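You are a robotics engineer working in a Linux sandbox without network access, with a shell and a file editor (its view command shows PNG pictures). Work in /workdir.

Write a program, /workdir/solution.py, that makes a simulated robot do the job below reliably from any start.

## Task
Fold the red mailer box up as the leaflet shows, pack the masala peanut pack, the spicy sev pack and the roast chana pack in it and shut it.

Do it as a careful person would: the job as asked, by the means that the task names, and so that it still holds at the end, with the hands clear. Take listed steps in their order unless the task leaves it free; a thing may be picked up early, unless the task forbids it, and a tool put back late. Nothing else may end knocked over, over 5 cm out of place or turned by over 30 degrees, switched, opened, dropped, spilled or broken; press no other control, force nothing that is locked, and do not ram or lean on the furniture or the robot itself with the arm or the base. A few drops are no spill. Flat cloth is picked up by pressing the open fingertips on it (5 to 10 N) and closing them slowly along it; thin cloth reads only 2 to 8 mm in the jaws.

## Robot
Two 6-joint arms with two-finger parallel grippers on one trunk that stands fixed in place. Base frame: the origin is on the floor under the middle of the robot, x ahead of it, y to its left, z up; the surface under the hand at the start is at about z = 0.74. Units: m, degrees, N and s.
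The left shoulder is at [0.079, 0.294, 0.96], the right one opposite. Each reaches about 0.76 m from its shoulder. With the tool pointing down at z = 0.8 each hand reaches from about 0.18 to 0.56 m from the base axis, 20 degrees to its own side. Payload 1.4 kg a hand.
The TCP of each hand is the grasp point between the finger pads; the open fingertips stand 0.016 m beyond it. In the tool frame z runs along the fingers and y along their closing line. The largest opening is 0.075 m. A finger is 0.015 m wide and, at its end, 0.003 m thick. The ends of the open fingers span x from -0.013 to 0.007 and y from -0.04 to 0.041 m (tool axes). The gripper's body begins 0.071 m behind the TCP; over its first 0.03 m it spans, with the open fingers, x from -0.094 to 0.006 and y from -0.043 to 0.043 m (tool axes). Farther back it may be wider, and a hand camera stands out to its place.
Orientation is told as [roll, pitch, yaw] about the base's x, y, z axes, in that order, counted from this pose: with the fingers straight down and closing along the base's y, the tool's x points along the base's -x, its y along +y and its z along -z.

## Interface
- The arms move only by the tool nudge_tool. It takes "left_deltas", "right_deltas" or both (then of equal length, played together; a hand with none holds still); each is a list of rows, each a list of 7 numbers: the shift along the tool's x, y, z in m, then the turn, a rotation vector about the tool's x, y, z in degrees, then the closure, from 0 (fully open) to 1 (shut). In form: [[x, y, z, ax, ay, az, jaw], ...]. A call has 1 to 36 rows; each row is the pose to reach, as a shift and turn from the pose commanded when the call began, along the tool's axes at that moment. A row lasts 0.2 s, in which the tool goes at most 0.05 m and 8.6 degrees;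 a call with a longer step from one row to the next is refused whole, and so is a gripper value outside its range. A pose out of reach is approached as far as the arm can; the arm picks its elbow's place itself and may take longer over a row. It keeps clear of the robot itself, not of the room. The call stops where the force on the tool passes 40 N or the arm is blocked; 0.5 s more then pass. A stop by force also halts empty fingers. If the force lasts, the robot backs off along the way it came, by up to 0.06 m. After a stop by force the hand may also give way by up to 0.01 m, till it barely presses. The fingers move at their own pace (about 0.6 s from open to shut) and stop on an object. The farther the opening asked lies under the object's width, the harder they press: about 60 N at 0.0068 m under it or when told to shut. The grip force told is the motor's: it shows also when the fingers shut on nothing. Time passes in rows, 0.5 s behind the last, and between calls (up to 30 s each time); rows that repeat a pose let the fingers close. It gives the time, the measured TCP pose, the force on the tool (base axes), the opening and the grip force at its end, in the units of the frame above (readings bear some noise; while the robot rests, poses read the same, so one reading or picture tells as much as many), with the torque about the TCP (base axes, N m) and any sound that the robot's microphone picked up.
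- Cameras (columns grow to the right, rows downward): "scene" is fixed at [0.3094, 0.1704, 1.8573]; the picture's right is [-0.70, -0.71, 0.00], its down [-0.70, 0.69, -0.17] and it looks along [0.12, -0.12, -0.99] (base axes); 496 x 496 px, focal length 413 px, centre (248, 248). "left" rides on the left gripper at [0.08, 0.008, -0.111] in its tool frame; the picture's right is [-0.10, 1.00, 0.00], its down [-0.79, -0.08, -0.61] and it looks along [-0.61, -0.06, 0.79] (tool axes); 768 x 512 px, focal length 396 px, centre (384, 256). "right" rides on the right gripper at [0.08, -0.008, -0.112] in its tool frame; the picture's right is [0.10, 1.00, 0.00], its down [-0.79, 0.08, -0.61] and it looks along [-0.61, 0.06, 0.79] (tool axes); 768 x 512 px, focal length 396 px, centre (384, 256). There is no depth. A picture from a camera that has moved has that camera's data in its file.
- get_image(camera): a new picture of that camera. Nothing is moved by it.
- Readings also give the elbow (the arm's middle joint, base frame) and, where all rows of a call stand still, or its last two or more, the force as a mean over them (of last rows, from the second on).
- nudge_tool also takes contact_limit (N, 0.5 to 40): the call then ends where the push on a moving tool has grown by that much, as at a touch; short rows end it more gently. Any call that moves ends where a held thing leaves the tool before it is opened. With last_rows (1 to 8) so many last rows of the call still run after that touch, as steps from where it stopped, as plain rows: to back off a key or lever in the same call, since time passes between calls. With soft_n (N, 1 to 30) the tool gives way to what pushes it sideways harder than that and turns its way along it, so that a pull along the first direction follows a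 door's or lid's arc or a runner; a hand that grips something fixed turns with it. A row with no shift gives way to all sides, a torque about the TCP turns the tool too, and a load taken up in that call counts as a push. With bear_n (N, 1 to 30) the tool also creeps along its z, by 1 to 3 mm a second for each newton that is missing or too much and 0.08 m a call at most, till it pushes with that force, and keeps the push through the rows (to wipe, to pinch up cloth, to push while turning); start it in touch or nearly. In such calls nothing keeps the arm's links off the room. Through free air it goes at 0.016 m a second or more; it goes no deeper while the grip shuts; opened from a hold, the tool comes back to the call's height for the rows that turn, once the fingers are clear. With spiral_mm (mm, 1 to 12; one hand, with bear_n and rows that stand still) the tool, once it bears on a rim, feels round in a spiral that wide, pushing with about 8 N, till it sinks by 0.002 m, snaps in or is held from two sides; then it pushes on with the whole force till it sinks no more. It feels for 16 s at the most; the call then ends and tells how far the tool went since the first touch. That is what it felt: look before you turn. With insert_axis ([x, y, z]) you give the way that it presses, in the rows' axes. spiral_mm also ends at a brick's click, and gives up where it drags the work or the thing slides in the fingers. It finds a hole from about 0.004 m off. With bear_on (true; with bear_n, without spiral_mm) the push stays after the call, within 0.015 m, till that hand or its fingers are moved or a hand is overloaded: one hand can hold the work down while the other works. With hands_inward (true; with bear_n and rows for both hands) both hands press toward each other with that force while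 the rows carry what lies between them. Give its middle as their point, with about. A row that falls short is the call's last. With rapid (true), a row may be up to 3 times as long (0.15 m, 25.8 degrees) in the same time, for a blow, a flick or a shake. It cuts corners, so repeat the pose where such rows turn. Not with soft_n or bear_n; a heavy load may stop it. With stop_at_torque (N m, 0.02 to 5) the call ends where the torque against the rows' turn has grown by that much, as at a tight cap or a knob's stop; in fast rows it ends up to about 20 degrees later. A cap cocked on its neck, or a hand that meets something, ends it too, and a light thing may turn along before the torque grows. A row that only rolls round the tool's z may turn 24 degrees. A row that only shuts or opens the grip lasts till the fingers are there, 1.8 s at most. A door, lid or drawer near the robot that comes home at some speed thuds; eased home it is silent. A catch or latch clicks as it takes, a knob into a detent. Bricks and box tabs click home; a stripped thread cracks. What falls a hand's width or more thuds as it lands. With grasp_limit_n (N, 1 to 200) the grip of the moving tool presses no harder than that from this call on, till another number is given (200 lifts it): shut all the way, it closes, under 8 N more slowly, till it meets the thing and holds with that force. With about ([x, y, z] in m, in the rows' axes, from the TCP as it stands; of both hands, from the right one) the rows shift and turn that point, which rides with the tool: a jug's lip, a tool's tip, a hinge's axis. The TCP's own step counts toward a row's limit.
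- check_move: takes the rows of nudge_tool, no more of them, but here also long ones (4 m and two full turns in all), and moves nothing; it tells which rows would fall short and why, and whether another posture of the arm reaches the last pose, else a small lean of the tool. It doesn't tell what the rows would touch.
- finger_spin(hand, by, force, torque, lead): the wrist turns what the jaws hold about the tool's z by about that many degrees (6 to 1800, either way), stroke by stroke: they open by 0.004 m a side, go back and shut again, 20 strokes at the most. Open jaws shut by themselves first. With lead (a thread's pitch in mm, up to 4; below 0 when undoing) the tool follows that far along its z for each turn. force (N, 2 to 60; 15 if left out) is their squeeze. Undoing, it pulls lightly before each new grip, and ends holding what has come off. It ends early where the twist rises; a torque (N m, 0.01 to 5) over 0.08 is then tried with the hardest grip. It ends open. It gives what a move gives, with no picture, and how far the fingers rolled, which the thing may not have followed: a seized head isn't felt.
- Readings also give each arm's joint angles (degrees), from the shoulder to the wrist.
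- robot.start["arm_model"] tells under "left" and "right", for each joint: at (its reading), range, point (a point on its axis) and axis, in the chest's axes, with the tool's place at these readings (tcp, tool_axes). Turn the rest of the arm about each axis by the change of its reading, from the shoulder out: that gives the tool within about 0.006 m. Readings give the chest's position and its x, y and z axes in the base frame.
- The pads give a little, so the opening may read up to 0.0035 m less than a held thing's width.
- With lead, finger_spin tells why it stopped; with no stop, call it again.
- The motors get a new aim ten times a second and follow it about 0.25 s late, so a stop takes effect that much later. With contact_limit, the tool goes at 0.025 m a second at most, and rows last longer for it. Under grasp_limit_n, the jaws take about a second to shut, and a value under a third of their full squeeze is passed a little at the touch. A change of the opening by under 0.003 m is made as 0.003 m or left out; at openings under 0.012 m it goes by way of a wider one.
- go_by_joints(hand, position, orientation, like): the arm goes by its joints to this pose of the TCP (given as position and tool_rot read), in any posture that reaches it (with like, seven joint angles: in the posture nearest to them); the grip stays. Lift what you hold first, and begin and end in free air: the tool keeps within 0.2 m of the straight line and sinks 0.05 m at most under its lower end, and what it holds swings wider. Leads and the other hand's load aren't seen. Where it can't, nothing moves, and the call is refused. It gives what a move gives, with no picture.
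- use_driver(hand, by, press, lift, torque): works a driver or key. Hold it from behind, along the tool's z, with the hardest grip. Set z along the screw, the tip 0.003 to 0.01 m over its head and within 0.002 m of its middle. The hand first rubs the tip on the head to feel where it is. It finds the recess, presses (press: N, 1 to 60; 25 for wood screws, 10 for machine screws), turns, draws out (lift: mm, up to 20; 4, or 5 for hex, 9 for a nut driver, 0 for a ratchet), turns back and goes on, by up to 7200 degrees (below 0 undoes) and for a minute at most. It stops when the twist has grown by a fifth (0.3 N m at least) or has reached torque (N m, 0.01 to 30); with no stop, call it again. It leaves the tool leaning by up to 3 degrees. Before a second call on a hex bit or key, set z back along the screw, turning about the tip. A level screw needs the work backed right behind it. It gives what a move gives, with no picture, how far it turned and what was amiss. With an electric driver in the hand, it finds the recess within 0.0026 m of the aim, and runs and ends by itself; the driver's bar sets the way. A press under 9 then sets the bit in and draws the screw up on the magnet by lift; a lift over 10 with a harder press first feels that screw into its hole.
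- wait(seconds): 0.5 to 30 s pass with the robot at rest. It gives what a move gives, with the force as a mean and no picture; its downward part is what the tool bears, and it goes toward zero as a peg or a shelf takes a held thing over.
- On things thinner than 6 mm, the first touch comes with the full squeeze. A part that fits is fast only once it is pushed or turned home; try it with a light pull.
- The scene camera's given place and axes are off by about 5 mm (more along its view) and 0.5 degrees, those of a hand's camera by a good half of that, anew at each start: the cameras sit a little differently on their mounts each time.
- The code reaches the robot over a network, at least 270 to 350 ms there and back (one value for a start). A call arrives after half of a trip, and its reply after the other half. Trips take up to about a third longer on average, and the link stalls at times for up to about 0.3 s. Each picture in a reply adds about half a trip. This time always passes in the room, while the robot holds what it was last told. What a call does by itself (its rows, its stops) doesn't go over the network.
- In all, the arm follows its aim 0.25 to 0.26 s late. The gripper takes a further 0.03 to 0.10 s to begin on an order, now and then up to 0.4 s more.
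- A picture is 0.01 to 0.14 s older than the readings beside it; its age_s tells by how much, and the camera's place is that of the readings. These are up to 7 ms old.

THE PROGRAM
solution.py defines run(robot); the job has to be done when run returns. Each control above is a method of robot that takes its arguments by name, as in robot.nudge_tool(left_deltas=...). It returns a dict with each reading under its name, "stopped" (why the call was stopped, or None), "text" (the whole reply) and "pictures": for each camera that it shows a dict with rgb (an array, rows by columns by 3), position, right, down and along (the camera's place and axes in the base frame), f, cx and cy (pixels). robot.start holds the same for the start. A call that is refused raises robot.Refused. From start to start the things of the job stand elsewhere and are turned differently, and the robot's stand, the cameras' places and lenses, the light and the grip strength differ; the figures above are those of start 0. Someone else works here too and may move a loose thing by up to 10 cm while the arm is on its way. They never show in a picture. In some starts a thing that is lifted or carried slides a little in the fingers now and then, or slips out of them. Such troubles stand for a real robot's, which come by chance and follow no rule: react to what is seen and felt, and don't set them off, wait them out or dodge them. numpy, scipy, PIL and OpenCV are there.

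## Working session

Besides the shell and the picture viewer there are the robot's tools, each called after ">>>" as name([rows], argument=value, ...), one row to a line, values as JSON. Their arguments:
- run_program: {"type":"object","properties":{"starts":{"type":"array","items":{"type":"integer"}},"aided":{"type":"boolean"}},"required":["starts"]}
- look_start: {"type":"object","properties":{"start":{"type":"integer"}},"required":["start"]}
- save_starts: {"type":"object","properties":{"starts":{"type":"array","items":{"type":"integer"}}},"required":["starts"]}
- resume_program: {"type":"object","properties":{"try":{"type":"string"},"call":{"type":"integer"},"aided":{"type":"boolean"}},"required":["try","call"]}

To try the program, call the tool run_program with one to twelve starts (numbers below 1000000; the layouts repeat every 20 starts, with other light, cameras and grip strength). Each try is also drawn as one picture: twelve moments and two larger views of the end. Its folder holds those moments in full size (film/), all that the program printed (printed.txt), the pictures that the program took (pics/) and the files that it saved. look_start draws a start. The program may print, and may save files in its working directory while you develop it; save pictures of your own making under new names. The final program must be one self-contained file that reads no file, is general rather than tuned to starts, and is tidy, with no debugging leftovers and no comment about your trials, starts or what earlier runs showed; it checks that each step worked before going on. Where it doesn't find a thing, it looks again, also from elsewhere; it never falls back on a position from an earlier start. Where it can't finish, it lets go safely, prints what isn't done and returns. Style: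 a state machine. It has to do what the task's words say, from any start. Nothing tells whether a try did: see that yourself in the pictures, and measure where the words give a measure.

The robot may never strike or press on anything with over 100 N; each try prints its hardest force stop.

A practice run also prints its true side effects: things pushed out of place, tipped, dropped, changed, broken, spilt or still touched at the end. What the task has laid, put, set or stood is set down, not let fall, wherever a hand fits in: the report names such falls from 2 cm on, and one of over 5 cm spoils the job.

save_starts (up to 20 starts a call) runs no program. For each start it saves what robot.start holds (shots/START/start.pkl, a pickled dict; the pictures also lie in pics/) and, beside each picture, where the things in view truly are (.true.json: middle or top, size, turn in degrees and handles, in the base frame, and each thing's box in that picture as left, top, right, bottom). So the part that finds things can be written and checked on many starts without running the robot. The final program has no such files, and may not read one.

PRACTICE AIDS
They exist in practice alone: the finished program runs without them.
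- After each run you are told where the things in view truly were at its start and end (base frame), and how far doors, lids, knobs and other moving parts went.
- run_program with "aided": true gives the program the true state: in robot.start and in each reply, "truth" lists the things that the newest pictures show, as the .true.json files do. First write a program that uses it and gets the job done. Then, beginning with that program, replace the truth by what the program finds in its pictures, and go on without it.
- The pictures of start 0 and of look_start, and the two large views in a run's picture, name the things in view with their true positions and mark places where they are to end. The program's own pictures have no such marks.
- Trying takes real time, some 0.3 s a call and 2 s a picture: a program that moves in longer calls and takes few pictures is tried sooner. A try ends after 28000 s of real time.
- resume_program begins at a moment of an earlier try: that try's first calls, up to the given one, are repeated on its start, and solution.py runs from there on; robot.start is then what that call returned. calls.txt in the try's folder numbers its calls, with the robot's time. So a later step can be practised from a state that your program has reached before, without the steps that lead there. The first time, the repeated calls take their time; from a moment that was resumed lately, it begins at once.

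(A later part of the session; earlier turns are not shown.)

```bash
cd /workdir && cat dev/lib.py dev/box.py dev/dbg.py dev/steps.py dev/beg.py dev/mk.sh dev/lg.sh
```

```text
import re

import numpy as np
from scipy.spatial.transform import Rotation

# Lengths are in mm and angles in degrees throughout; only the calls to the robot use metres.
HANDS=('left','right')
SIDE={'left':1,'right':-1}
TABLE=740.0
EX,EY,EZ=np.eye(3)
PAD=37.5                                                   # half the largest opening
TIP=np.array([0,0,16.0])
DOWN=np.diag([-1.0,1,-1])
JOINT_LOW=np.array([-148,-88,2,-88,2,-118.0])
JOINT_HIGH=np.array([173,118,175,88,178,118.0])
JOINT_STIFFNESS=np.array([80,80,80,10,10,10.0])*1000      # N mm per radian

def vec(*a): return np.array(a,float)
def sind(a): return np.sin(np.radians(a))
def cosd(a): return np.cos(np.radians(a))
def unit(v): return v/np.linalg.norm(v)
def turn(v):
    """Rotation matrix of a rotation vector in degrees."""
    t=np.linalg.norm(v)
    if t<1e-9: return np.eye(3)
    K=np.array([[0,-v[2],v[1]],[v[2],0,-v[0]],[-v[1],v[0],0]])/t
    return np.eye(3)+sind(t)*K+(1-cosd(t))*K@K
def rot(axis,angle): return turn(unit(np.asarray(axis,float))*angle)
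def turn_of(R): return Rotation.from_matrix(R).as_rotvec(degrees=True)
def tool(az,el,roll=0):
    """Fingers towards azimuth az, el below level; at roll 0 they close level and the camera is behind."""
    return rot(EZ,az)@rot(EY,el-90)@DOWN@rot(EZ,roll)

def forward(hand,q):
    """TCP, tool axes, and a point and the axis of each joint."""
    s=SIDE[hand]; u=vec(cosd(q[0]),-s*sind(q[0]),0); n=np.cross(EZ,u)
    d=lambda a:sind(a)*u+cosd(a)*EZ
    foot=vec(60,300*s,960); shoulder=foot+20*u; elbow=shoulder+264*d(q[1])
    a=q[1]+q[2]; bend=elbow+245*d(a)+60*d(a-90)
    wrist=bend+74*d(a+q[3]); up=d(a+q[3]-90)
    z=rot(s*up,q[4]-90)@d(a+q[3]); x=rot(-s*z,q[5])@-up
    return (wrist+166*z+44*x,np.c_[x,np.cross(z,x),z],
            np.array([foot,shoulder,elbow,bend,wrist,wrist]),np.array([-s*EZ,n,n,n,s*up,-s*z]))

def inverse(hand,p,R):
    """Joint angles for a pose of the TCP, or None when it is too far."""
    s=SIDE[hand]; z=R[:,2]; W=p+R@vec(-44,0,-166)-vec(60,300*s,960)
    az=np.arctan2(W[1],W[0]); u=vec(np.cos(az),np.sin(az),0)
    pitch=np.arctan2(-z[2],z@u)
    r=W@u-20-74*np.cos(pitch); h=W[2]+74*np.sin(pitch)
    upper,fore,D=264,np.hypot(245,60),np.hypot(r,h)
    if not 30<D<upper+fore: return None
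    a1=np.arctan2(h,r)+np.arccos((upper**2+D*D-fore**2)/(2*upper*D))
    a2=np.arctan2(h-upper*np.sin(a1),r-upper*np.cos(a1))-np.arctan2(60,245)
    x0=-(np.sin(pitch)*u+np.cos(pitch)*EZ)
    return np.degrees([-s*az,np.pi/2-a1,a1-a2,pitch+a2,np.pi/2+s*np.arcsin(np.clip(z@np.cross(EZ,u),-1,1)),
                       -s*np.arctan2(np.cross(x0,R[:,0])@z,x0@R[:,0])])

def margin(hand,p,R):
    """Degrees left to the nearest joint limit."""
    q=inverse(hand,p,R)
    return -99.0 if q is None else float(np.minimum(q-JOINT_LOW,JOINT_HIGH-q).min())

class Aim:
    """Where a point of the tool is to be, how the tool is turned, and what it pushes with."""
    def __init__(self,point,R,at=TIP,push=(0,0,0),jaw=None,st=None,step=None):
        self.point,self.R,self.at,self.push,self.jaw,self.step=vec(*point),R,vec(*at),vec(*push),jaw,step
        self.st=st
    @property
    def tcp(self): return self.point-self.R@self.at
    def but(self,**change):
        new=Aim(self.point,self.R,self.at,self.push,self.jaw,self.st)
        for name,value in change.items(): setattr(new,name,vec(*value) if name in('point','at','push') else value)
        return new

class Trouble(Exception):
    """A step did not go as planned."""

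class Arms:
    def __init__(self,robot):
        self.robot=robot; self.reading=robot.start
        self.sent={h:self.pose(h) for h in HANDS}
        self.jaw={h:float(np.clip(1-self.width(h)/75,0,1)) for h in HANDS}
        self.aim={h:Aim(self.sent[h][0],self.sent[h][1],(0,0,0)) for h in HANDS}
    def pose(self,hand):
        R=Rotation.from_euler('xyz',self.reading[hand+'_tool_rot'],degrees=True).as_matrix()@DOWN
        return vec(*self.reading[hand+'_position'])*1000,R
    def width(self,hand): return self.reading[hand+'_grip_width']*1000
    def where(self,hand,at=None):
        p,R=self.pose(hand); return p+R@(self.aim[hand].at if at is None else at)
    def command(self,hand,aim):
        """The pose to ask for, so that the soft joints give way to the aim under its push."""
        p,R=aim.tcp,aim.R
        q=inverse(hand,p,R)
        if q is None or not aim.push.any(): return p,R
        _,_,points,axes=forward(hand,q)
        torque=np.cross(axes,aim.point-points)@aim.push
        p1,R1,_,_=forward(hand,q+np.degrees(torque/JOINT_STIFFNESS))
        return p1,R1
    def force(self,hand):
        """What the aimed point pushes with, from how far the joints give way."""
        q,qc=inverse(hand,*self.pose(hand)),inverse(hand,*self.sent[hand])
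        if q is None or qc is None: return np.zeros(3)
        _,_,points,axes=forward(hand,q); trust=vec(.25,.15,.15,1,1,1)
        J=np.cross(axes,self.where(hand)-points)
        return np.linalg.lstsq(J*trust[:,None],JOINT_STIFFNESS*np.radians(qc-q)*trust,rcond=None)[0]
    def move(self,hand,*aims,**how): return self.play({hand:aims},**how)
    def play(self,paths,step=40,bend=8,rest=0,tag='',loose=False,**options):
        """Take the hands through their aims, side by side, in rows of at most step mm and bend degrees."""
        rows={}
        for hand,aims in paths.items():
            rows[hand]=[]; (p0,R0),j0=self.sent[hand],self.jaw[hand]
            for aim in aims:
                p,R=self.command(hand,aim); jaw=j0 if aim.jaw is None else aim.jaw; v=turn_of(R0.T@R)
                n=max(1,int(np.ceil(np.linalg.norm(p-p0)/(aim.step or step))),int(np.ceil(np.linalg.norm(v)/bend)))
                rows[hand]+=[(p0+(p-p0)*k/n,R0@turn(v*k/n),j0+(jaw-j0)*k/n) for k in range(1,n+1)]
                p0,R0,j0=p,R,jaw
            self.aim[hand]=aims[-1]
        count=max(map(len,rows.values()))+rest
        for hand in rows: rows[hand]+=rows[hand][-1:]*(count-len(rows[hand]))
        first=0
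        while first<count:
            call=dict(options); last=min(first+36,count)
            for hand in rows:
                p0,R0=self.sent[hand]; call[hand+'_deltas']=[]
                for p,R,jaw in rows[hand][first:last]:
                    call[hand+'_deltas'].append([*map(float,R0.T@(p-p0)/1000),*map(float,turn_of(R0.T@R)),float(jaw)])
            self.reading=reply=self.robot.nudge_tool(**call)
            short=[key for key in reply if 'reach' in key]
            for hand in rows:
                p,R,self.jaw[hand]=rows[hand][last-1]
                self.sent[hand]=self.pose(hand) if reply['stopped'] or any(key.startswith(hand) for key in short) else (p,R)
            show(self,rows,tag)
            if loose and reply['stopped'] and 'left the tool' in reply['stopped']:
                last=first+int(re.search(r'row (\d+)',reply['stopped'])[1])
            elif reply['stopped'] or short: raise Trouble(reply['stopped'] or '; '.join(f'{k}: {reply[k]}' for k in short))
            first=last
        return reply
    def settle(self,hand):
        """Command the pose that the hand has, so that all later shifts count from a known pose."""
        p,R=self.pose(hand)
        angles=Rotation.from_matrix(R@DOWN).as_euler('xyz',degrees=True)
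        self.reading=self.robot.go_by_joints(hand=hand,position=[*map(float,p/1000)],orientation=[*map(float,angles)])
        self.sent[hand]=(p,R)
    def swing(self,**goals):
        """Free moves along straight lines in the joints."""
        paths={}
        for hand,aims in goals.items():
            q0=inverse(hand,*self.sent[hand]); paths[hand]=[]
            for aim in aims:
                q=inverse(hand,aim.tcp,aim.R)
                if q is None: raise Trouble(f'the {hand} hand cannot reach {aim.point.round()}')
                p0,R0=forward(hand,q0)[:2]
                n=int(np.ceil(max(np.linalg.norm(aim.tcp-p0)/38,np.linalg.norm(turn_of(R0.T@aim.R))/7.4,np.abs(q-q0).max()/10,1)))
                paths[hand]+=[Aim(*forward(hand,q0+(q-q0)*k/n)[:2],at=(0,0,0),jaw=aim.jaw) for k in range(1,n)]+[aim]
                q0=q
        return self.play(paths,step=49,bend=8.5,tag='swing')
# ---------------------------------------------------------------- the box (mm; X to the lid, Y to the left)
CARD=2.7
def _both(half): return half+[(x,-y) for x,y in half[::-1]]
def _panels():
    notch=[(-121.6+10*np.sin(t),10*np.cos(t)) for t in np.linspace(0,1.3,4)]
    corner=[(264+25*np.sin(t),52+25*np.cos(t)) for t in np.linspace(0,np.pi/2,5)]
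    P={'base':(None,None,_both([(-56.4,93.2),(56.4,93.2)])),
       'front':('base',(0,-56.4),_both([(-56.4,89.8),(-121.6,89.8)]+notch)),
       'back':('base',(0,56.4),_both([(56.4,89.8),(121.7,89.8)])),
       'lid':('back',(0,121.7),_both([(121.7,81.6),(230.7,81.6)])),
       'tuck':('lid',(0,230.7),_both([(230.7,77)]+corner))}
    ear=[(60,89.8),(60,139),(63,142),(104,142),(117.3,118),(119.5,89.8)]
    wing=[(123,81.6),(127,100),(136,114),(150,126),(170,137),(203,137),(222,81.6)]
    for s,n in ((1,'L'),(-1,'R')):
        m=lambda poly,k=1:[(k*x,s*y) for x,y in poly]
        P['fear'+n]=('front',(1,s*89.8),m(ear,-1))
        P['bear'+n]=('back',(1,s*89.8),m(ear))
        P['wing'+n]=('lid',(1,s*81.6),m(wing))
        P['outer'+n]=('base',(1,s*93.2),m([(-58.2,93.2),(-58.2,158.3),(58.2,158.3),(58.2,93.2)]))
        P['top'+n]=('outer'+n,(1,s*158.3),m([(-54,158.3),(-54,165.3),(54,165.3),(54,158.3)]))
        P['inner'+n]=('top'+n,(1,s*165.3),m([(-54,165.3),(-51,228.3),(51,228.3),(54,165.3)]))
    return P
PANELS=_panels()
def fold(angles):
    """For each panel the turn and shift that take its flat coordinates to the box frame."""
    T={'base':(np.eye(3),np.zeros(3))}
    for name,(parent,hinge,_) in PANELS.items():
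        if parent:
            out=np.eye(3)[hinge[0]]*np.sign(hinge[1]); at=out*abs(hinge[1])+[0,0,CARD/2]
            R=rot(np.cross(out,[0,0,1]),angles.get(name,0)); Rp,tp=T[parent]
            T[name]=(Rp@R,tp+Rp@(at-R@at))
    return T
def spot(angles,name,x,y,z=0):
    R,t=fold(angles)[name]; return R@vec(x,y,z)+t
class Box:
    """Where the box stands and how far each crease is folded."""
    def __init__(self,x,y,yaw):
        self.angles={}; self.place(x,y,yaw)
    def place(self,x,y,yaw): self.origin,self.yaw,self.R=vec(x,y,TABLE),yaw,rot(EZ,yaw)
    def world(self,p): return self.origin+self.R@vec(*p)
    def local(self,p): return self.R.T@(p-self.origin)
    def aim(self,point,R,at=TIP,push=(0,0,0),jaw=None,st=None,step=None):
        return Aim(self.world(point),self.R@R,at,self.R@vec(*push),jaw,st,step)
np.set_printoptions(precision=1,suppress=True,linewidth=200)
A=np.array
_LOG=open('log.txt','w')
def log(*a): print(*a,file=_LOG); _LOG.flush()
CTX={}
def show(s,hs,tag):
    r=s.reading; b=CTX.get('box')
    for h in hs:
        if tag=='swing' or tag in CTX.get('mute',()): continue
        w=s.where(h); e=w-s.aim[h].point; F=s.force(h)
        if b: w=b.local(w); e=b.R.T@e; F=b.R.T@F
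        log(f"t{r['time']:.0f} {tag} {h[0]} at{w} e{e} F{F} w{s.width(h):.1f} g{r[h+'_grip_force']:.0f}")
    ex={k:v for k,v in r.items() if not any(k==h+'_'+x for h in HANDS for x in ('position','tool_rot','wrist_force','wrist_torque','grip_width','grip_force','joint angles','elbow')) and k not in('text','time','truth','pictures','chest position','chest axes') and 'allow a turn' not in k and 'mean force' not in k and v}
    if ex: log('   ',ex)
TN={'front wall':'front','back wall':'back','lid':'lid','tuck flap':'tuck'}
for _s,_n in(('left','L'),('right','R')):
    for _a,_b in(('front ear','fear'),('back ear','bear'),('outer wall','outer'),('wall top','top'),('inner wall','inner'),('lid wing','wing')): TN[f'{_s} {_a}']=_b+_n
def peek(arms,box,cam='scene',name=None,keep=True):
    import pickle
    r=arms.robot.get_image(camera=cam); T=r.get('truth') or []
    ang={TN[t['name'][15:]]:t['now'] for t in T if 'now' in t}
    b=[t for t in T if t['name']=='red mailer box']
    if keep:
        box.angles.update(ang)
        if b: box.place(b[0]['centre'][0]*1000,b[0]['centre'][1]*1000,(b[0]['yaw']+270)%360-180 if abs(((b[0]['yaw']+90-box.yaw)+180)%360-180)<90 else (b[0]['yaw']+90)%360-180)
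    if name: pickle.dump({'pic':r['pictures'][cam],'truth':T,'read':{k:v for k,v in arms.reading.items() if k not in('pictures','arm_model')},'n':CTX.get('n',0),
        'state':dict(sent=arms.sent,jaw=arms.jaw,aim={h:vars(a) for h,a in arms.aim.items()},pose=(*box.origin[:2],box.yaw),angles=box.angles)},open(f'{name}_{cam}.pkl','wb'))
    if T and 'see' not in CTX.get('mute',()): log('  SEE',name or '','#%d'%CTX.get('n',0),{k:v for k,v in ang.items() if abs(v)>0.5},(b[0]['centre'],b[0]['yaw']+90,b[0]['tilt']) if b else '')
    return ang
class Counted:
    def __init__(s,robot): s._r=robot
    def __getattr__(s,k):
        v=getattr(s._r,k)
        if k in('start','Refused'): return v
        def call(**a):
            CTX['n']=CTX.get('n',0)+1; return v(**a)
        return call
def ease(hand,aim):
    q=inverse(hand,aim.tcp,aim.R)
    return -99 if q is None else min(margin(hand,aim.tcp,aim.R),q[2]-25)
def bearing(hand,point): return np.degrees(np.arctan2(point[1]-300*SIDE[hand],point[0]-60))
def natural(hand,points,steepest=85):
    """The steepest easy way to point at all these places."""
    az=bearing(hand,np.mean(points,0))
    for el in range(steepest,34,-5):
        R=tool(az,el)
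        if min(ease(hand,Aim(p+(0,0,z),R)) for p in points for z in(0,40))>14: return R
    raise Trouble(f'the {hand} hand cannot reach')
def home(hand): return Aim((310,SIDE[hand]*(360 if hand=='left' else 200),910),tool(0 if hand=='left' else 30,80),jaw=1)
def press(arms,spots,force):
    """Set the shut fingertips down and lean on them."""
    arms.swing(**{h:[a.but(point=a.point+(0,0,45),jaw=1)] for h,a in spots.items()})
    arms.play({h:[a.but(point=a.point+(0,0,12)),a.but(point=a.point-(0,0,4),push=(0,0,-1),step=4)] for h,a in spots.items()},step=15,tag='down')
    arms.play({h:[a.but(point=arms.where(h),push=(0,0,-force))] for h,a in spots.items()},step=12,tag='press')
def release(arms,hands,by=45):
    paths={}
    for h in hands:
        aim=arms.aim[h].but(point=arms.where(h),push=(0,0,0))
        paths[h]=[aim,aim.but(point=aim.point+(0,0,12)),aim.but(point=aim.point+(0,0,by))]
    arms.play(paths,step=20,tag='release')
def shove(arms,box,x,y,yaw,grips,force=12):
    """Slide and turn the card under two pressing fingertips."""
    start=vec(*box.origin[:2],box.yaw); goal=vec(x,y,yaw)
    poses=[Box(*(start+(goal-start)*k)) for k in np.linspace(0,1,9)]
    tracks={h:np.array([b.world((*g,CARD)) for b in poses]) for h,g in grips.items()}
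    R={h:natural(h,tracks[h]) for h in grips}
    press(arms,{h:Aim(tracks[h][0],R[h]) for h in grips},force)
    paths={}
    for h,track in tracks.items():
        level=vec(0,0,arms.aim[h].point[2]-track[0][2]); way=np.gradient(track,axis=0)
        paths[h]=[Aim(p+level,R[h],push=force*(0.5*unit(v)-EZ),st={'pose':(*b.origin[:2],b.yaw)}) for p,v,b in zip(track,way,poses)]
    count=max(len(p) for p in paths.values())
    arms.play(paths,step=60,tag='shove')
    release(arms,list(grips))
    box.place(x,y,yaw)
def place(arms,box,x,y,yaw):
    for k in range(5):
        if abs(yaw-box.yaw)<7 and np.hypot(x-box.origin[0],y-box.origin[1])<12: break
        by=np.clip(yaw-box.yaw+5*np.sign(yaw-box.yaw),-55,55)
        g=rot(EZ,-box.yaw-by/2)@vec(0,105,0)
        shove(arms,box,x,190 if box.yaw+by<60 else y,box.yaw+by,{'left':g[:2],'right':-g[:2]})
        peek(arms,box,'left')
def begin(robot,pose=None,*hands):
    arms=Arms(Counted(robot)); box=Box(*(pose or (424,196,-11.7))); CTX['box']=box
    b=[t for t in robot.start.get('truth',[]) if t['name']=='red mailer box']
    if b and robot.start.get('mock') and not pose: box.place(b[0]['centre'][0]*1000,b[0]['centre'][1]*1000,b[0]['yaw']+90)
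    if pose and not robot.start.get('mock'):
        for h in hands or HANDS:
            before=arms.pose(h)[0]; arms.settle(h); log('settle',h,arms.pose(h)[0]-before,arms.reading['time'])
    return arms,box
def again(robot,path):
    import pickle
    d=pickle.load(open('/workdir/runs/'+path+'.pkl','rb')); s=d['state']; CTX['n']=d['n']
    arms=Arms(Counted(robot)); box=Box(*s['pose']); box.angles=s['angles']; CTX['box']=box
    arms.reading=d['read']; arms.jaw=s['jaw']; arms.sent=s['sent']
    for h,a in s['aim'].items():
        arms.aim[h]=Aim(a['point'],a['R'],a['at'],a['push'],a['jaw'])
        if robot.start.get('mock'): arms.sent[h]=(arms.aim[h].tcp,a['R'])
    return arms,box
#!/bin/bash
# usage: mk.sh files... -> solution.py (lib, box, dbg, steps, fold, beg, files)
cd /workdir; cat dev/lib.py dev/box.py dev/dbg.py dev/steps.py dev/fold.py dev/side.py dev/pack.py dev/lid.py dev/beg.py "$@" > solution.py
#!/bin/bash
cd /workdir; R=$(ls -d runs/* | tail -1); echo $R; rm -f last; ln -s $R last
sed -E -e 's/ +/ /g' -e 's/\[ /[/g' -e "s/'//g" $R/log.txt | cut -c1-240
```

```bash
cd /workdir && cat dev/fold.py dev/side.py dev/pack.py dev/lid.py dev/c6.py
```

```text
def heading(v): return np.degrees(np.arctan2(v[1],v[0]))
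def hold(arms,box,hand,point,R,force=24):
    press(arms,{hand:box.aim((*point,CARD),R)},force)
def scoop_pose(hand,box,edge,inward):
    """Ways to turn the open hand so that the pad of its outer finger faces an edge."""
    side=np.cross(EZ,inward); away=box.R.T@(box.world(edge)-vec(60,300*SIDE[hand],0))
    side*=np.sign(side@away)
    lead=np.cross(inward,side)[2]
    pose=lambda lean,tilt,yaw=0:rot(EZ,lead*yaw)@rot(np.cross(inward,EZ),lean)@tool(heading(side),90-tilt)
    return pose,vec(5,-PAD*np.sign(pose(0,0)[:,1]@inward),16)
def touch_down(arms,box,hand,point,R,at,jaw):
    arms.swing(**{hand:[box.aim(point+45*EZ,R,at,jaw=jaw)]})
    arms.move(hand,box.aim(point+12*EZ,R,at),box.aim(point-4*EZ,R,at,-EZ,step=4),step=15,rest=1,tag='touch')
    return box.local(arms.where(hand))[2]*EZ
def flick(arms,box,hand,edge,inward,panel,states,lifts,N=8):
    """Lift a lying edge by friction on one corner of a pad, so far that it stays up a little."""
    pose,at=scoop_pose(hand,box,edge,inward); R=pose(10,24,13)
    level=touch_down(arms,box,hand,edge-14*inward,R,at,0)
    arms.move(hand,box.aim(edge+level,R,at,N*inward-1.5*EZ),step=7,tag='seat')
    met=box.local(arms.where(hand)); aims=[]
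    if (met-edge)@inward>14: raise Trouble('the finger missed the edge')
    for state,T in zip(states,lifts):
        Rp,tp=fold(state)[panel]
        aims.append(box.aim(Rp@edge+tp+met-edge,pose(10+np.linalg.norm(turn_of(Rp))*0.3,24,13),at,Rp@(N*inward+T*EZ),st=state))
    arms.move(hand,*aims,step=40,tag='flick')
    here=box.local(arms.where(hand))
    arms.move(hand,box.aim(here,pose(25,24),at),box.aim(edge-40*inward+0.7*here[2]*EZ,pose(35,24),at),tag='away')
def slide_under(arms,box,hand,edge,inward,depth=26):
    pose,at=scoop_pose(hand,box,edge,inward); R=pose(52,24)
    level=touch_down(arms,box,hand,edge-20*inward,R,at,0)
    arms.move(hand,box.aim(edge+level+depth*inward,R,at,1.5*inward-0.5*EZ),step=10,tag='under')
class Crease:
    """Polar places round a crease of the base: angle from the table, distance from the crease."""
    def __init__(self,box,hand,name,along=0):
        self.box,self.name=box,name; axis,at=PANELS[name][1]
        self.out=np.eye(3)[axis]*np.sign(at); self.hinge=self.out*abs(at)+np.eye(3)[1-axis]*along+EZ*CARD/2
        self.pose,self.pad=scoop_pose(hand,box,self.hinge,-self.out)
    def aim(self,a,r,T=0,lean=50,tilt=24,jaw=1,off=4):
        e=self.out*cosd(a)+EZ*sind(a); n=EZ*cosd(a)-self.out*sind(a)
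        return self.box.aim(self.hinge+r*e-off*n,self.pose(lean,tilt),self.pad if jaw==0 else TIP,T*n,jaw,{self.name:a})
    def angle(self,arms,hand,off=4):
        d=self.box.local(arms.where(hand))-self.hinge; u,v=d@self.out,d[2]
        return np.degrees(np.arctan2(v,u)+np.arcsin(off/max(np.hypot(u,v),10)))%360
def drive(arms,hand,c,first,last,aim,T,most=12,tag='drive'):
    """Sweep a panel up to an angle, pushing harder for as long as the finger lags."""
    for k in range(4):
        arms.move(hand,*[aim(a,T) for a in np.linspace(first,last,int(abs(last-first)/12)+2)[1:]],step=18,tag=tag)
        first=c.angle(arms,hand); lag=last-first
        if lag<5 or T>=most: break
        T=min(most,T+0.16*lag)
    return T
def hold_for(arms,box,hand,sign,X,Y,lean):
    """Press on the base, leaning away from the wall on the side that sign tells."""
    pose,_=scoop_pose(hand,box,vec(X,Y,0),sign*EX)
    hold(arms,box,hand,(X,Y),pose(lean,15))
def park(arms,*hands): arms.swing(**{h:[home(h)] for h in hands})
def raise_lid(arms,c,first,last):
    """With the lower finger deep under the tuck flap, swing the lid and the back wall up, dragging outward."""
    arms.move('left',*[c.aim(a,np.interp(a,(15,50),(172,184)),1.2,55,jaw=0) for a in np.linspace(first,last,int((last-first)/12)+1)],step=25,tag='raise')
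def lift_chain(arms,box):
    hold_for(arms,box,'right',1,-30,20,30)
    flick(arms,box,'left',vec(289,20,0),-EX,'tuck',[{'back':a,'lid':b,'tuck':c} for a,b,c in ((3,5,3),(5,11,6),(6,19,8),(6,27,8))],(1,1.6,2.2,2.5))
    peek(arms,box,'left','flick')
    slide_under(arms,box,'left',vec(289,20,0),-EX,58); box.angles.update(lid=0,tuck=0)
    c=Crease(box,'left','back',20)
    raise_lid(arms,c,14,52)
    peek(arms,box,'right','up')
    arms.move('left',*[c.aim(a,r,0,52,jaw=0) for a,r in ((35,195),(20,215),(20,255))],tag='out')
    release(arms,['right']); peek(arms,box,'left','down')
def crush(arms,hand,c,first,T,forces):
    lean=lambda a:np.interp(a,(90,150),(52,30))
    T=drive(arms,hand,c,first,130,lambda a,T:c.aim(a,52,T,lean(a)),T)
    for a,more in zip((143,150,155,158,160),forces):
        arms.move(hand,c.aim(a,52,T+more,lean(a)),step=10,tag='crush'); log('   angle',c.angle(arms,hand)); ang=peek(arms,c.box,hand,keep=False)
        if ang.get(c.name,0)>153: break
    arms.move(hand,c.aim(140,52,0,32),c.aim(115,52,0,42),c.aim(80,60,0,50).but(st={c.name:88}),c.aim(50,110).but(st=None),step=20,tag='out')
def fold_front(arms,box):
    park(arms,'right'); a=box.angles['back']
    pose,_=scoop_pose('left',box,vec(100,20,0),-EX); R=pose(5,15)
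    c=Crease(box,'left','back',20); high=box.local(c.aim(a,45,off=0).point)
    arms.swing(left=[box.aim((230,20,200),pose(30,20),jaw=1),box.aim(high+(0,0,90),R)])
    arms.move('left',box.aim(high+(0,0,12),R),box.aim((*high[:2],4),R,push=(0,0,-5),step=6),tag='tip')
    f=Crease(box,'right','front',20)
    arms.swing(right=[f.aim(25,130,lean=52,jaw=0).but(st=None)])
    arms.move('right',f.aim(8,95,lean=52,jaw=0).but(st=None),f.aim(16,45,lean=52,jaw=0),step=20,tag='under')
    release(arms,['left'],60)
    hold_for(arms,box,'left',-1,20,10,36)
    T=drive(arms,'right',f,16,72,lambda a,T:f.aim(a,48,T*min(1,a/30),52,jaw=0),6)
    peek(arms,box,'right','fup')
    arms.move('right',f.aim(45,50,0,52,jaw=0),f.aim(22,70,0,52,jaw=0),f.aim(12,110,0,52,jaw=0),f.aim(12,115,0,55).but(st=None),f.aim(20,58,0,55),tag='out')
    crush(arms,'right',f,25,T-1,(5,9,12,15,18))
    release(arms,['left'],90); peek(arms,box,'right','frest')
def fold_back(arms,box):
    c=Crease(box,'left','back',20); a=box.angles['back']
    arms.swing(left=[box.aim((230,20,220),c.pose(30,20),jaw=1),c.aim(a,275,jaw=0).but(st=None)],right=[box.aim((-100,20,150),scoop_pose('right',box,vec(0,20,0),EX)[0](20,15),jaw=1)])
    pose,_=scoop_pose('right',box,vec(-15,20,0),EX)
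    arms.swing(right=[box.aim((-18,0,110),pose(0,15))])
    hold(arms,box,'right',(-18,0),pose(0,15))
    arms.move('right',arms.aim['right'].but(R=box.R@pose(32,15),st={'front':50}),tag='lean'); peek(arms,box,'right','lean',keep=False)
    arms.move('left',c.aim(a-8,245,0,55,jaw=0).but(st=None),c.aim(a-8,172,0,55,jaw=0).but(st=None),tag='under')
    raise_lid(arms,c,a,110); peek(arms,box,'left','b1')
    arms.move('left',c.aim(85,190,0,52,jaw=0),c.aim(55,200,0,52,jaw=0).but(st={'back':62}),c.aim(42,245,0,52,jaw=0).but(st=None),c.aim(38,245,0,55).but(st=None),c.aim(30,130,0,58).but(st=None),c.aim(42,58,0,58).but(st=None),tag='out')
    peek(arms,box,'left','b2')
    crush(arms,'left',c,50,5.5,(10,16,21,25,28))
    arms.move('right',arms.aim['right'].but(R=box.R@pose(0,15),st={'front':88}),tag='lean')
    release(arms,['right'],100); peek(arms,box,'left','brest'); peek(arms,box,'right','brest')
def pointing(az,el,camera):
    """Fingers towards az and el below level, with the camera as nearly on the given side as can be."""
    z=tool(az,el)[:,2]; x=unit(camera-z*(camera@z)); return np.c_[x,np.cross(z,x),z]
def carry(arms,box,hand,grip,R,goal,lift=0):
    start=vec(*box.origin[:2],box.yaw); aims=[]
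    for k in np.linspace(0,1,7)[1:]:
        b=Box(*(start+(vec(*goal)-start)*k)); aims.append(b.aim(grip+lift*EZ,R,st={'pose':(*b.origin[:2],b.yaw)}))
    arms.move(hand,*aims,step=25,bend=6,tag='carry'); box.place(*goal)
def turn_box(arms,box,goal):
    park(arms,'right'); R=rot(EY,-11)@tool(-90,84); grip=vec(-64,25,38)
    arms.swing(left=[box.aim((260,20,240),scoop_pose('left',box,vec(100,20,0),-EX)[0](30,20)),box.aim((130,0,260),tool(-90,60)),box.aim(grip+(10,0,190),tool(-90,70)),box.aim(grip+(-8,0,120),R,jaw=0.2)])
    arms.move('left',box.aim(grip+(-8,0,45),R),box.aim(grip,R),step=20,tag='down')
    arms.move('left',arms.aim['left'].but(jaw=1),grasp_limit_n=25,tag='pinch'); peek(arms,box,'left')
    carry(arms,box,'left',grip,R,goal)
    arms.move('left',arms.aim['left'].but(jaw=0.5),grasp_limit_n=200,tag='open')
    arms.move('left',box.aim(grip+(-15,0,90),R),tag='up'); peek(arms,box,'left','turned')
def fold_ear(arms,box,hand,end,top=156):
    s=SIDE[hand]; name=('bear' if end>0 else 'fear')+hand[0].upper(); H=vec(end*56.4,s*89.8,22)
    def aim(b,T=0,r=40,up=0,st=True):
        d=vec(-end*sind(b),s*cosd(b),0); n=vec(-end*cosd(b),-s*sind(b),0)
        if end>0: R=tool(-s*np.interp(b,(-45,20,155),(82,80,72)),np.interp(b,(20,155),(34,44)),s*np.interp(b,(10,120),(-75,0)))
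        else: R=tool(-s*np.interp(b,(-45,60,155),(74,92,105)),42)
        return box.aim(H+r*d-4*n+up*EZ,R,push=T*n,jaw=1,st={name:b} if st else None)
    first=box.angles.get(name,-40)-(40 if end>0 else 28)
    a0=aim(first,0,50,st=False); back=lambda d,up:a0.but(point=a0.point+box.R@vec(0,s*d,up))
    arms.swing(**{hand:[back(55,40)]})
    arms.move(hand,back(40,8),a0,step=25,tag='near')
    arms.move(hand,*[aim(b,2.2) for b in np.linspace(first+25,top,13)],step=18,tag='ear'); peek(arms,box,hand,name+'max',keep=False)
    arms.move(hand,aim(130),aim(100),aim(75,0,45,st=False).but(st={name:88}),aim(60,0,95,25,False),step=22,tag='out'); peek(arms,box,hand,name)

def grab_front(arms,box,hand,Y,angle=82,force=15):
    s=SIDE[hand]; wall=rot(EY,angle-90); R=wall@tool(-90*s,56); at=lambda h:vec(-56.4,Y,CARD/2)+wall@vec(0,0,h)
    arms.swing(**{hand:[box.aim(at(120),R,jaw=0.3)]})
    arms.move(hand,box.aim(at(80),R),box.aim(at(32),R),step=20,tag='down')
    arms.move(hand,arms.aim[hand].but(jaw=1),grasp_limit_n=30,tag='pinch')
    arms.move(hand,arms.aim[hand].but(point=arms.where(hand),push=(0,0,-force)),step=12,tag='lean')
def tilted(box,aim,s,by):
    """The aim, turned with the box about its bottom edge opposite the side s."""
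    pivot=box.world((0,-s*93.2,0)); R=rot(box.R@EX,s*by)
    return aim.but(point=pivot+R@(aim.point-pivot),R=R@aim.R,push=(0,0,0))
def roll_side(arms,box,hand,holder):
    s=SIDE[hand]; n=hand[0].upper(); inward=-s*EY
    pose=lambda lean,el=65:rot(np.cross(inward,EZ),lean)@tool(0,el)
    def under(a,b,c,T,lean,gap=0,y=210,off=5):
        st={'outer'+n:a,'top'+n:b,'inner'+n:c}; Rp,tp=fold(st)['inner'+n]
        return box.aim(Rp@vec(0,s*y,-off)+tp,pose(lean),(0,-s*gap/2,16),T*Rp[:,2],1-gap/75,st)
    held=arms.aim[holder]
    arms.swing(**{hand:[box.aim((20,s*275,70),pose(52),jaw=1)]})
    arms.move(holder,tilted(box,held,s,0),tilted(box,held,s,13),step=15,tag='tilt'); peek(arms,box,hand,'tilt'+n,keep=False)
    arms.move(hand,box.aim((0,s*255,38),pose(52)),box.aim((0,s*205,32),pose(52)),step=20,tag='under')
    arms.move(holder,tilted(box,held,s,0),held,step=15,tag='flat'); peek(arms,box,hand,'flat'+n,keep=False); a,b,c=20,3,3
    arms.move(hand,*[under(x,b+5,c+5,1.6,np.interp(x,(30,90),(52,15)),np.interp(x,(55,90),(0,75))) for x in np.linspace(a+5,90,6)],step=20,tag='raise'); peek(arms,box,hand,'raised'+n)
    arms.move(hand,under(90,25,12,2.5,8,75),under(90,45,13,2.5,3,75),under(90,65,14,2.5,0,75),step=15,tag='over'); peek(arms,box,hand,'over'+n)
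    def jaws(y,z,gap,total,T=0):
        d=vec(0,-s*cosd(total),-sind(total))
        return box.aim((8,s*y,z),pose(0),(0,-s*gap/2,16),T*d,1-gap/75,{'top'+n:min(88,total*0.65),'inner'+n:total-min(88,total*0.65)})
    arms.move(hand,jaws(43,68,75,90,2.5),jaws(44,52,72,110,2.5),step=8,tag='spread'); peek(arms,box,hand,'spread'+n)
    arms.move(hand,jaws(46,46,56,117,2.5),jaws(51,36,47,130,2.5),jaws(55,28,42,141,2.5),jaws(60,19,37,151,2),jaws(66,12,31,159,2),step=4,rest=1,loose=True,tag='sink'); peek(arms,box,hand,'sink'+n)
    arms.move(hand,jaws(76,12,18,170,2),jaws(85,12,9.6,180).but(jaw=1),step=4,loose=True,rest=2,tag='close'); peek(arms,box,hand,'hard'+n)
    seat(arms,box,hand)
def clicks(reply): return str(reply.get('heard') or '').count('click')
def seat(arms,box,hand):
    P=lambda z,F=0,jaw=None:box.aim((8,SIDE[hand]*89.7,z),tool(0,65),push=(0,0,-F),jaw=jaw); heard=0
    arms.move(hand,P(12,2),loose=True,tag='mid')
    for k in range(5):
        heard+=clicks(arms.move(hand,P(12,2,0.8),grasp_limit_n=200,loose=True,tag='pump'))
        if heard>=2 and k>=2: break
        heard+=clicks(arms.move(hand,P(12,2,1),loose=True,tag='pump'))
    log('   clicks',heard,k)
    arms.move(hand,P(14,0,0.6),loose=True,tag='open')
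def grab_side(arms,box,hand,force=15):
    s=SIDE[hand]; P=lambda z,F=0,jaw=None:box.aim((8,s*89.7,z),tool(0,65),push=(0,0,-F),jaw=jaw)
    arms.move(hand,P(95,0,0.5),P(60),P(25),step=20,tag='down')
    arms.move(hand,P(25,0,1),grasp_limit_n=40,tag='pinch')
def let_go(arms,box,hand,by=70):
    a=arms.aim[hand].but(point=arms.where(hand),push=(0,0,0),jaw=None)
    arms.move(hand,a,step=15,tag='ease')
    arms.move(hand,a.but(jaw=0.6),grasp_limit_n=200,loose=True,tag='open')
    arms.move(hand,a.but(point=a.point+(0,0,by)),tag='up')
def upright(arms,box,hand):
    s=SIDE[hand]; R=tool(-s*82,34,-s*75); at=lambda X,Y,Z=36,T=0:box.aim((X,s*Y,Z),R,push=(-T,0,0),jaw=1)
    arms.swing(**{hand:[at(40,190,70),at(90,150,45)]})
    arms.move(hand,at(85,76),at(60,76,T=3),step=20,rest=1,tag='nudge'); peek(arms,box,hand,'nudged',keep=False)
    arms.move(hand,at(80,76),at(85,150,45),at(40,190,70),step=20,tag='out'); peek(arms,box,hand,'upright')
PACKS=('masala peanut pack','spicy sev pack','roast chana pack')
def grip_pose(centre,yaw):
    """The least sideways lean with which the right hand reaches a pack lying along yaw."""
    best=None
    for az in((yaw%180),(yaw%180)-180):
        along=vec(cosd(az),sind(az),0); out=np.sign(np.cross(along,EZ)@(centre-vec(60,-300,0)))
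        for lean in range(0,50,3):
            R=rot(along,-out*lean)@tool(az,65)
            if min(ease('right',Aim(centre+(0,0,z),R)) for z in(-8,70))>8:
                cost=lean+(12 if az<0 else 0)
                if best is None or cost<best[0]: best=(cost,R)
                break
    if best is None: raise Trouble('a pack lies out of reach')
    return best[1]
def pick(arms,centre,yaw,force=6):
    R=grip_pose(centre,yaw); at=lambda z,**k:Aim(centre+(0,0,z),R,**k)
    arms.swing(right=[at(90,jaw=0.15)])
    arms.move('right',at(22),at(-5,step=7),step=25,rest=1,tag='reach')
    arms.move('right',at(-5,jaw=1),grasp_limit_n=force,tag='grip')
    arms.move('right',at(10,step=8),at(110),tag='lifted')
def stow(arms,box,Y):
    at=lambda z,**k:box.aim((np.interp(z,(20,80,125),(3,-4,-30)),Y,z),tool(0,65),**k)
    arms.swing(right=[at(125)])
    arms.move('right',at(80),at(30),at(CARD+4,push=(0,0,-1.5),step=7),step=25,rest=1,tag='lower')
    arms.move('right',arms.aim['right'].but(jaw=1-(arms.width('right')+7)/75),grasp_limit_n=200,tag='drop')
    arms.move('right',at(35,step=10),at(80),at(125),tag='leave')
def spread(arms,box):
    at=lambda z,**k:box.aim((np.interp(z,(20,80,125),(3,-4,-30)),0,z),tool(0,65),**k)
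    arms.move('right',at(115,jaw=1),at(80),at(30),at(CARD+4,step=7),step=25,rest=1,tag='lower')
    arms.move('right',*[at(CARD+4,jaw=1-w/75) for w in (12,20,28,36,44,52,52)],loose=True,tag='spread')
    arms.move('right',at(CARD+4,jaw=1-44/75),at(35,step=10),at(80),at(125),loose=True,tag='leave')
def truth_pack(arms,name):
    T=arms.robot.get_image(camera='scene').get('truth') or arms.robot.start['truth']
    t=[t for t in T if t['name']==name][0]; return vec(*t['centre'])*1000,t['yaw']
def packs_seen(arms,box,name):
    peek(arms,box,'right',name)
    log('  packs',[(t['name'][:3],box.local(vec(*t['centre'])*1000),round((t['yaw']-box.yaw+90)%180-90)) for t in arms.robot.get_image(camera='right').get('truth') or [] if 'pack' in t['name']])
def pack_all(arms,box):
    for name,Y,force in zip(PACKS,(33,-33,0),(10,16,24)):
        if Y==0: spread(arms,box); packs_seen(arms,box,'spread')
        pick(arms,*truth_pack(arms,name),force); stow(arms,box,Y); packs_seen(arms,box,'in'+name[:3])
def on_panel(box,name,state,point,R,**k):
    """An aim in a panel's flat coordinates; R is as if the panel stood upright."""
    Rp,tp=fold({**box.angles,**state})[name]; push=Rp@vec(*k.pop('push',(0,0,0)))
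    return box.aim(Rp@vec(*point)+tp,Rp@rot(EY,90)@R,push=push,st=k.pop('st',state),**k)
def haul(arms,box,hand,goal,force=12):
    a=arms.aim[hand]; carry(arms,box,hand,box.local(arms.where(hand)),box.R.T@a.R,goal)
    arms.move(hand,arms.aim[hand].but(push=(0,0,-force),st=None),step=12,tag='lean')
def fold_tuck(arms,box,hand,top=105):
    s=SIDE[hand]; first=box.angles['lid']
    aim=lambda tuck,lid,out=0,**k:on_panel(box,'tuck',{'tuck':tuck,'lid':lid},(254+out*sind(25),s*(54+out*cosd(25)),CARD/2),tool(-90*s,25),**k)
    arms.swing(**{hand:[aim(0,first,95,jaw=0.3)]})
    arms.move(hand,aim(0,first),step=30,tag='in')
    arms.move(hand,aim(0,first,jaw=1),grasp_limit_n=30,tag='pinch')
    arms.move(hand,*[aim(t,np.interp(t,(0,70),(first,-29))) for t in np.linspace(0,top,15)[1:]],tag='tuck'); peek(arms,box,'scene','tuckmax',keep=False)
    arms.move(hand,*[aim(t,-26) for t in np.linspace(top,54,7)[1:]],tag='tuck')
    arms.move(hand,aim(54,-26,jaw=0.7),grasp_limit_n=200,tag='open')
    arms.move(hand,aim(54,-26,85),step=30,tag='out'); peek(arms,box,hand,'tuck')
def fold_wing(arms,box,hand,top=95):
    s=SIDE[hand]; name='wing'+hand[0].upper(); X,el,deep=(172,7,33) if box.angles.get('tuck',0)>20 else (184,12,39); R=tool(-s*88,el)
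    held=lambda w,r=28,**k:on_panel(box,name,{name:w},(184,s*(81.6+r),CARD/2),tool(-90*s,12),**k)
    arms.swing(**{hand:[held(0,95,jaw=0.3)]})
    arms.move(hand,held(0),step=30,tag='in')
    arms.move(hand,held(0,jaw=1),grasp_limit_n=30,tag='pinch')
    arms.move(hand,*[held(w) for w in np.linspace(0,top,14)[1:]],tag='wing'); peek(arms,box,hand,name+'90',keep=False)
    arms.move(hand,*[held(w) for w in np.linspace(top,50,7)[1:]],tag='wing')
    arms.move(hand,held(50,jaw=0.7),grasp_limit_n=200,tag='open')
    arms.move(hand,held(50,85),step=30,tag='out'); peek(arms,box,hand,name+'50')
    def aim(w,gap,T=0,r=deep,st=True):
        d=vec(0,s*cosd(w),sind(w)); n=vec(0,-s*sind(w),cosd(w))
        return on_panel(box,'lid',{},vec(X,s*81.6,CARD/2)+r*d-1.35*n,R,at=(0,-np.sign(R[0,1])*gap/2,16),push=T*n,jaw=1-gap/75,st={name:w} if st else None)
    arms.move(hand,aim(22,50,0,95,False),aim(25,50,0,55,False),step=25,tag='near')
    arms.move(hand,*[aim(w,gap,T) for w,gap,T in ((45,60,0),(60,62,0.5),(75,62,1),(90,58,2),(105,52,2.5),(120,44,2),(135,36,1.5),(150,26,1),(168,12,0))],step=12,rest=2,loose=True,tag='wing'); peek(arms,box,hand,name+'max',keep=False)
    arms.move(hand,aim(150,35),aim(120,60),aim(90,70),aim(70,70,0,50,False).but(st={name:88}),aim(35,70,0,95,False),step=22,loose=True,tag='out'); peek(arms,box,hand,name)
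def fold_flaps(arms,box):
    grab_front(arms,box,'right',-30,89,0); haul(arms,box,'right',POSE_L)
    fold_wing(arms,box,'left')
    let_go(arms,box,'right',90); park(arms,'right','left')
    grab_front(arms,box,'left',30,89,0); haul(arms,box,'left',POSE_R)
    fold_tuck(arms,box,'right'); fold_wing(arms,box,'right'); let_go(arms,box,'left',90); peek(arms,box,'left','flaps'); peek(arms,box,'right','flaps')
import os
POSE_L,POSE_R=eval(os.environ.get('PP','(402,70,32),(415,140,-20)'))
def press_wall(arms,box,hand,force=20):
    s=SIDE[hand]; R=rot(EX,-s*35)@tool(0,75); at=lambda z,F=0,y=90:box.aim((15,s*y,z),R,push=(0,0,-F),jaw=1)
    arms.swing(**{hand:[box.aim((-40,s*130,160),R,jaw=1),at(110,0,125)]})
    arms.move(hand,at(80),at(64,1).but(step=4),step=20,tag='down')
    arms.move(hand,arms.aim[hand].but(point=arms.where(hand),push=(0,0,-force)),step=12,tag='press')
def on_lid(box,hand,lid,back,Y,R,F=0,**k):
    Rp,tp=fold({**box.angles,'lid':lid})['lid']
    return box.aim(Rp@vec(230.7-back,Y,-1)+tp,R,push=F*Rp[:,2],st={'lid':lid},**k)
def tuck_in(arms,box,hand,Y=10):
    s=SIDE[hand]; Y*=s; lid,tuck=box.angles['lid'],box.angles['tuck']
    pose=lambda lid:rot(EY,np.interp(lid,(0,45),(8,-10)))@tool(-90*s,np.interp(lid,(0,50),(45,60))); rear=np.sign(pose(0)[0,1])
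    def front(lid,tuck,F=0,gap=60,off=0):
        state={'lid':lid,'tuck':tuck}; Rp,tp=fold({**box.angles,**state})['tuck']
        return box.aim(Rp@vec(230.7+40,Y,-1-off)+tp,pose(lid),(0,-rear*gap/2,16),F*Rp[:,2],1-gap/75,None if off else state)
    first=front(lid,tuck,off=22)
    arms.swing(**{hand:[first.but(point=first.point+box.R@vec(0,s*110,45)),first.but(point=first.point+(0,0,35))]})
    arms.move(hand,first,step=20,tag='near')
    arms.move(hand,*[front(a,b,F) for a,b,F in ((lid,tuck,0.5),(0,tuck+4,1),(15,60,1.5),(28,70,2.2))],step=12,tag='fold'); peek(arms,box,hand,'half',keep=False)
    arms.move(hand,*[front(a,b,F) for a,b,F in ((36,82,3),(42,95,3.6),(47,106,4),(52,113,4))],step=10,tag='fold'); peek(arms,box,hand,'entry',keep=False)
    arms.move(hand,front(58,113,4),front(66,108,4),step=8,tag='enter'); peek(arms,box,hand,'entered',keep=False)
    back=lambda lid,F,gap=75:on_lid(box,hand,lid,45,Y,pose(lid),F,at=(0,rear*gap/2,16),jaw=1-gap/75)
    arms.move(hand,back(72,3.5,68),back(80,4),back(88,6),step=8,loose=True,tag='shut'); peek(arms,box,hand,'shut',keep=False)
    arms.move(hand,back(90,12),rest=2,step=8,loose=True,tag='shut'); peek(arms,box,hand,'home',keep=False)
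    arms.move(hand,back(88,0),back(70,0).but(st=None),step=8,tag='out')
    arms.move(hand,arms.aim[hand].but(point=arms.aim[hand].point+(0,0,60)),tag='out'); peek(arms,box,hand,'end')
CTX['mute']=('pump','ease','open','up','out','near','in','down','lean','carry','leave','lift','pinch','reach','mid')
def run(robot):
    arms,box=again(robot,'069_start0/hardR_right')
    seat(arms,box,'right')
    arms.move('right',arms.aim['right'].but(point=arms.aim['right'].point+(0,0,100)),tag='up'); peek(arms,box,'right','seatedR'); park(arms,'right')
    grip=vec(8,89.7,25),tool(0,65)
    carry(arms,box,'left',*grip,POSE_R); arms.move('left',arms.aim['left'].but(push=(0,0,-12),st=None),step=12,tag='lean'); peek(arms,box,'scene','poseR')
    fold_wing(arms,box,'right'); fold_tuck(arms,box,'right'); park(arms,'right')
    carry(arms,box,'left',*grip,POSE_L)
    let_go(arms,box,'left',90); peek(arms,box,'left','poseL'); park(arms,'left')
    pack_all(arms,box)
    press_wall(arms,box,'right'); peek(arms,box,'scene','pressed')
    fold_wing(arms,box,'left'); peek(arms,box,'scene','flaps')
    tuck_in(arms,box,'left')
    release(arms,['right']); peek(arms,box,'left','free'); arms.robot.wait(seconds=10); peek(arms,box,'right','free')
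```

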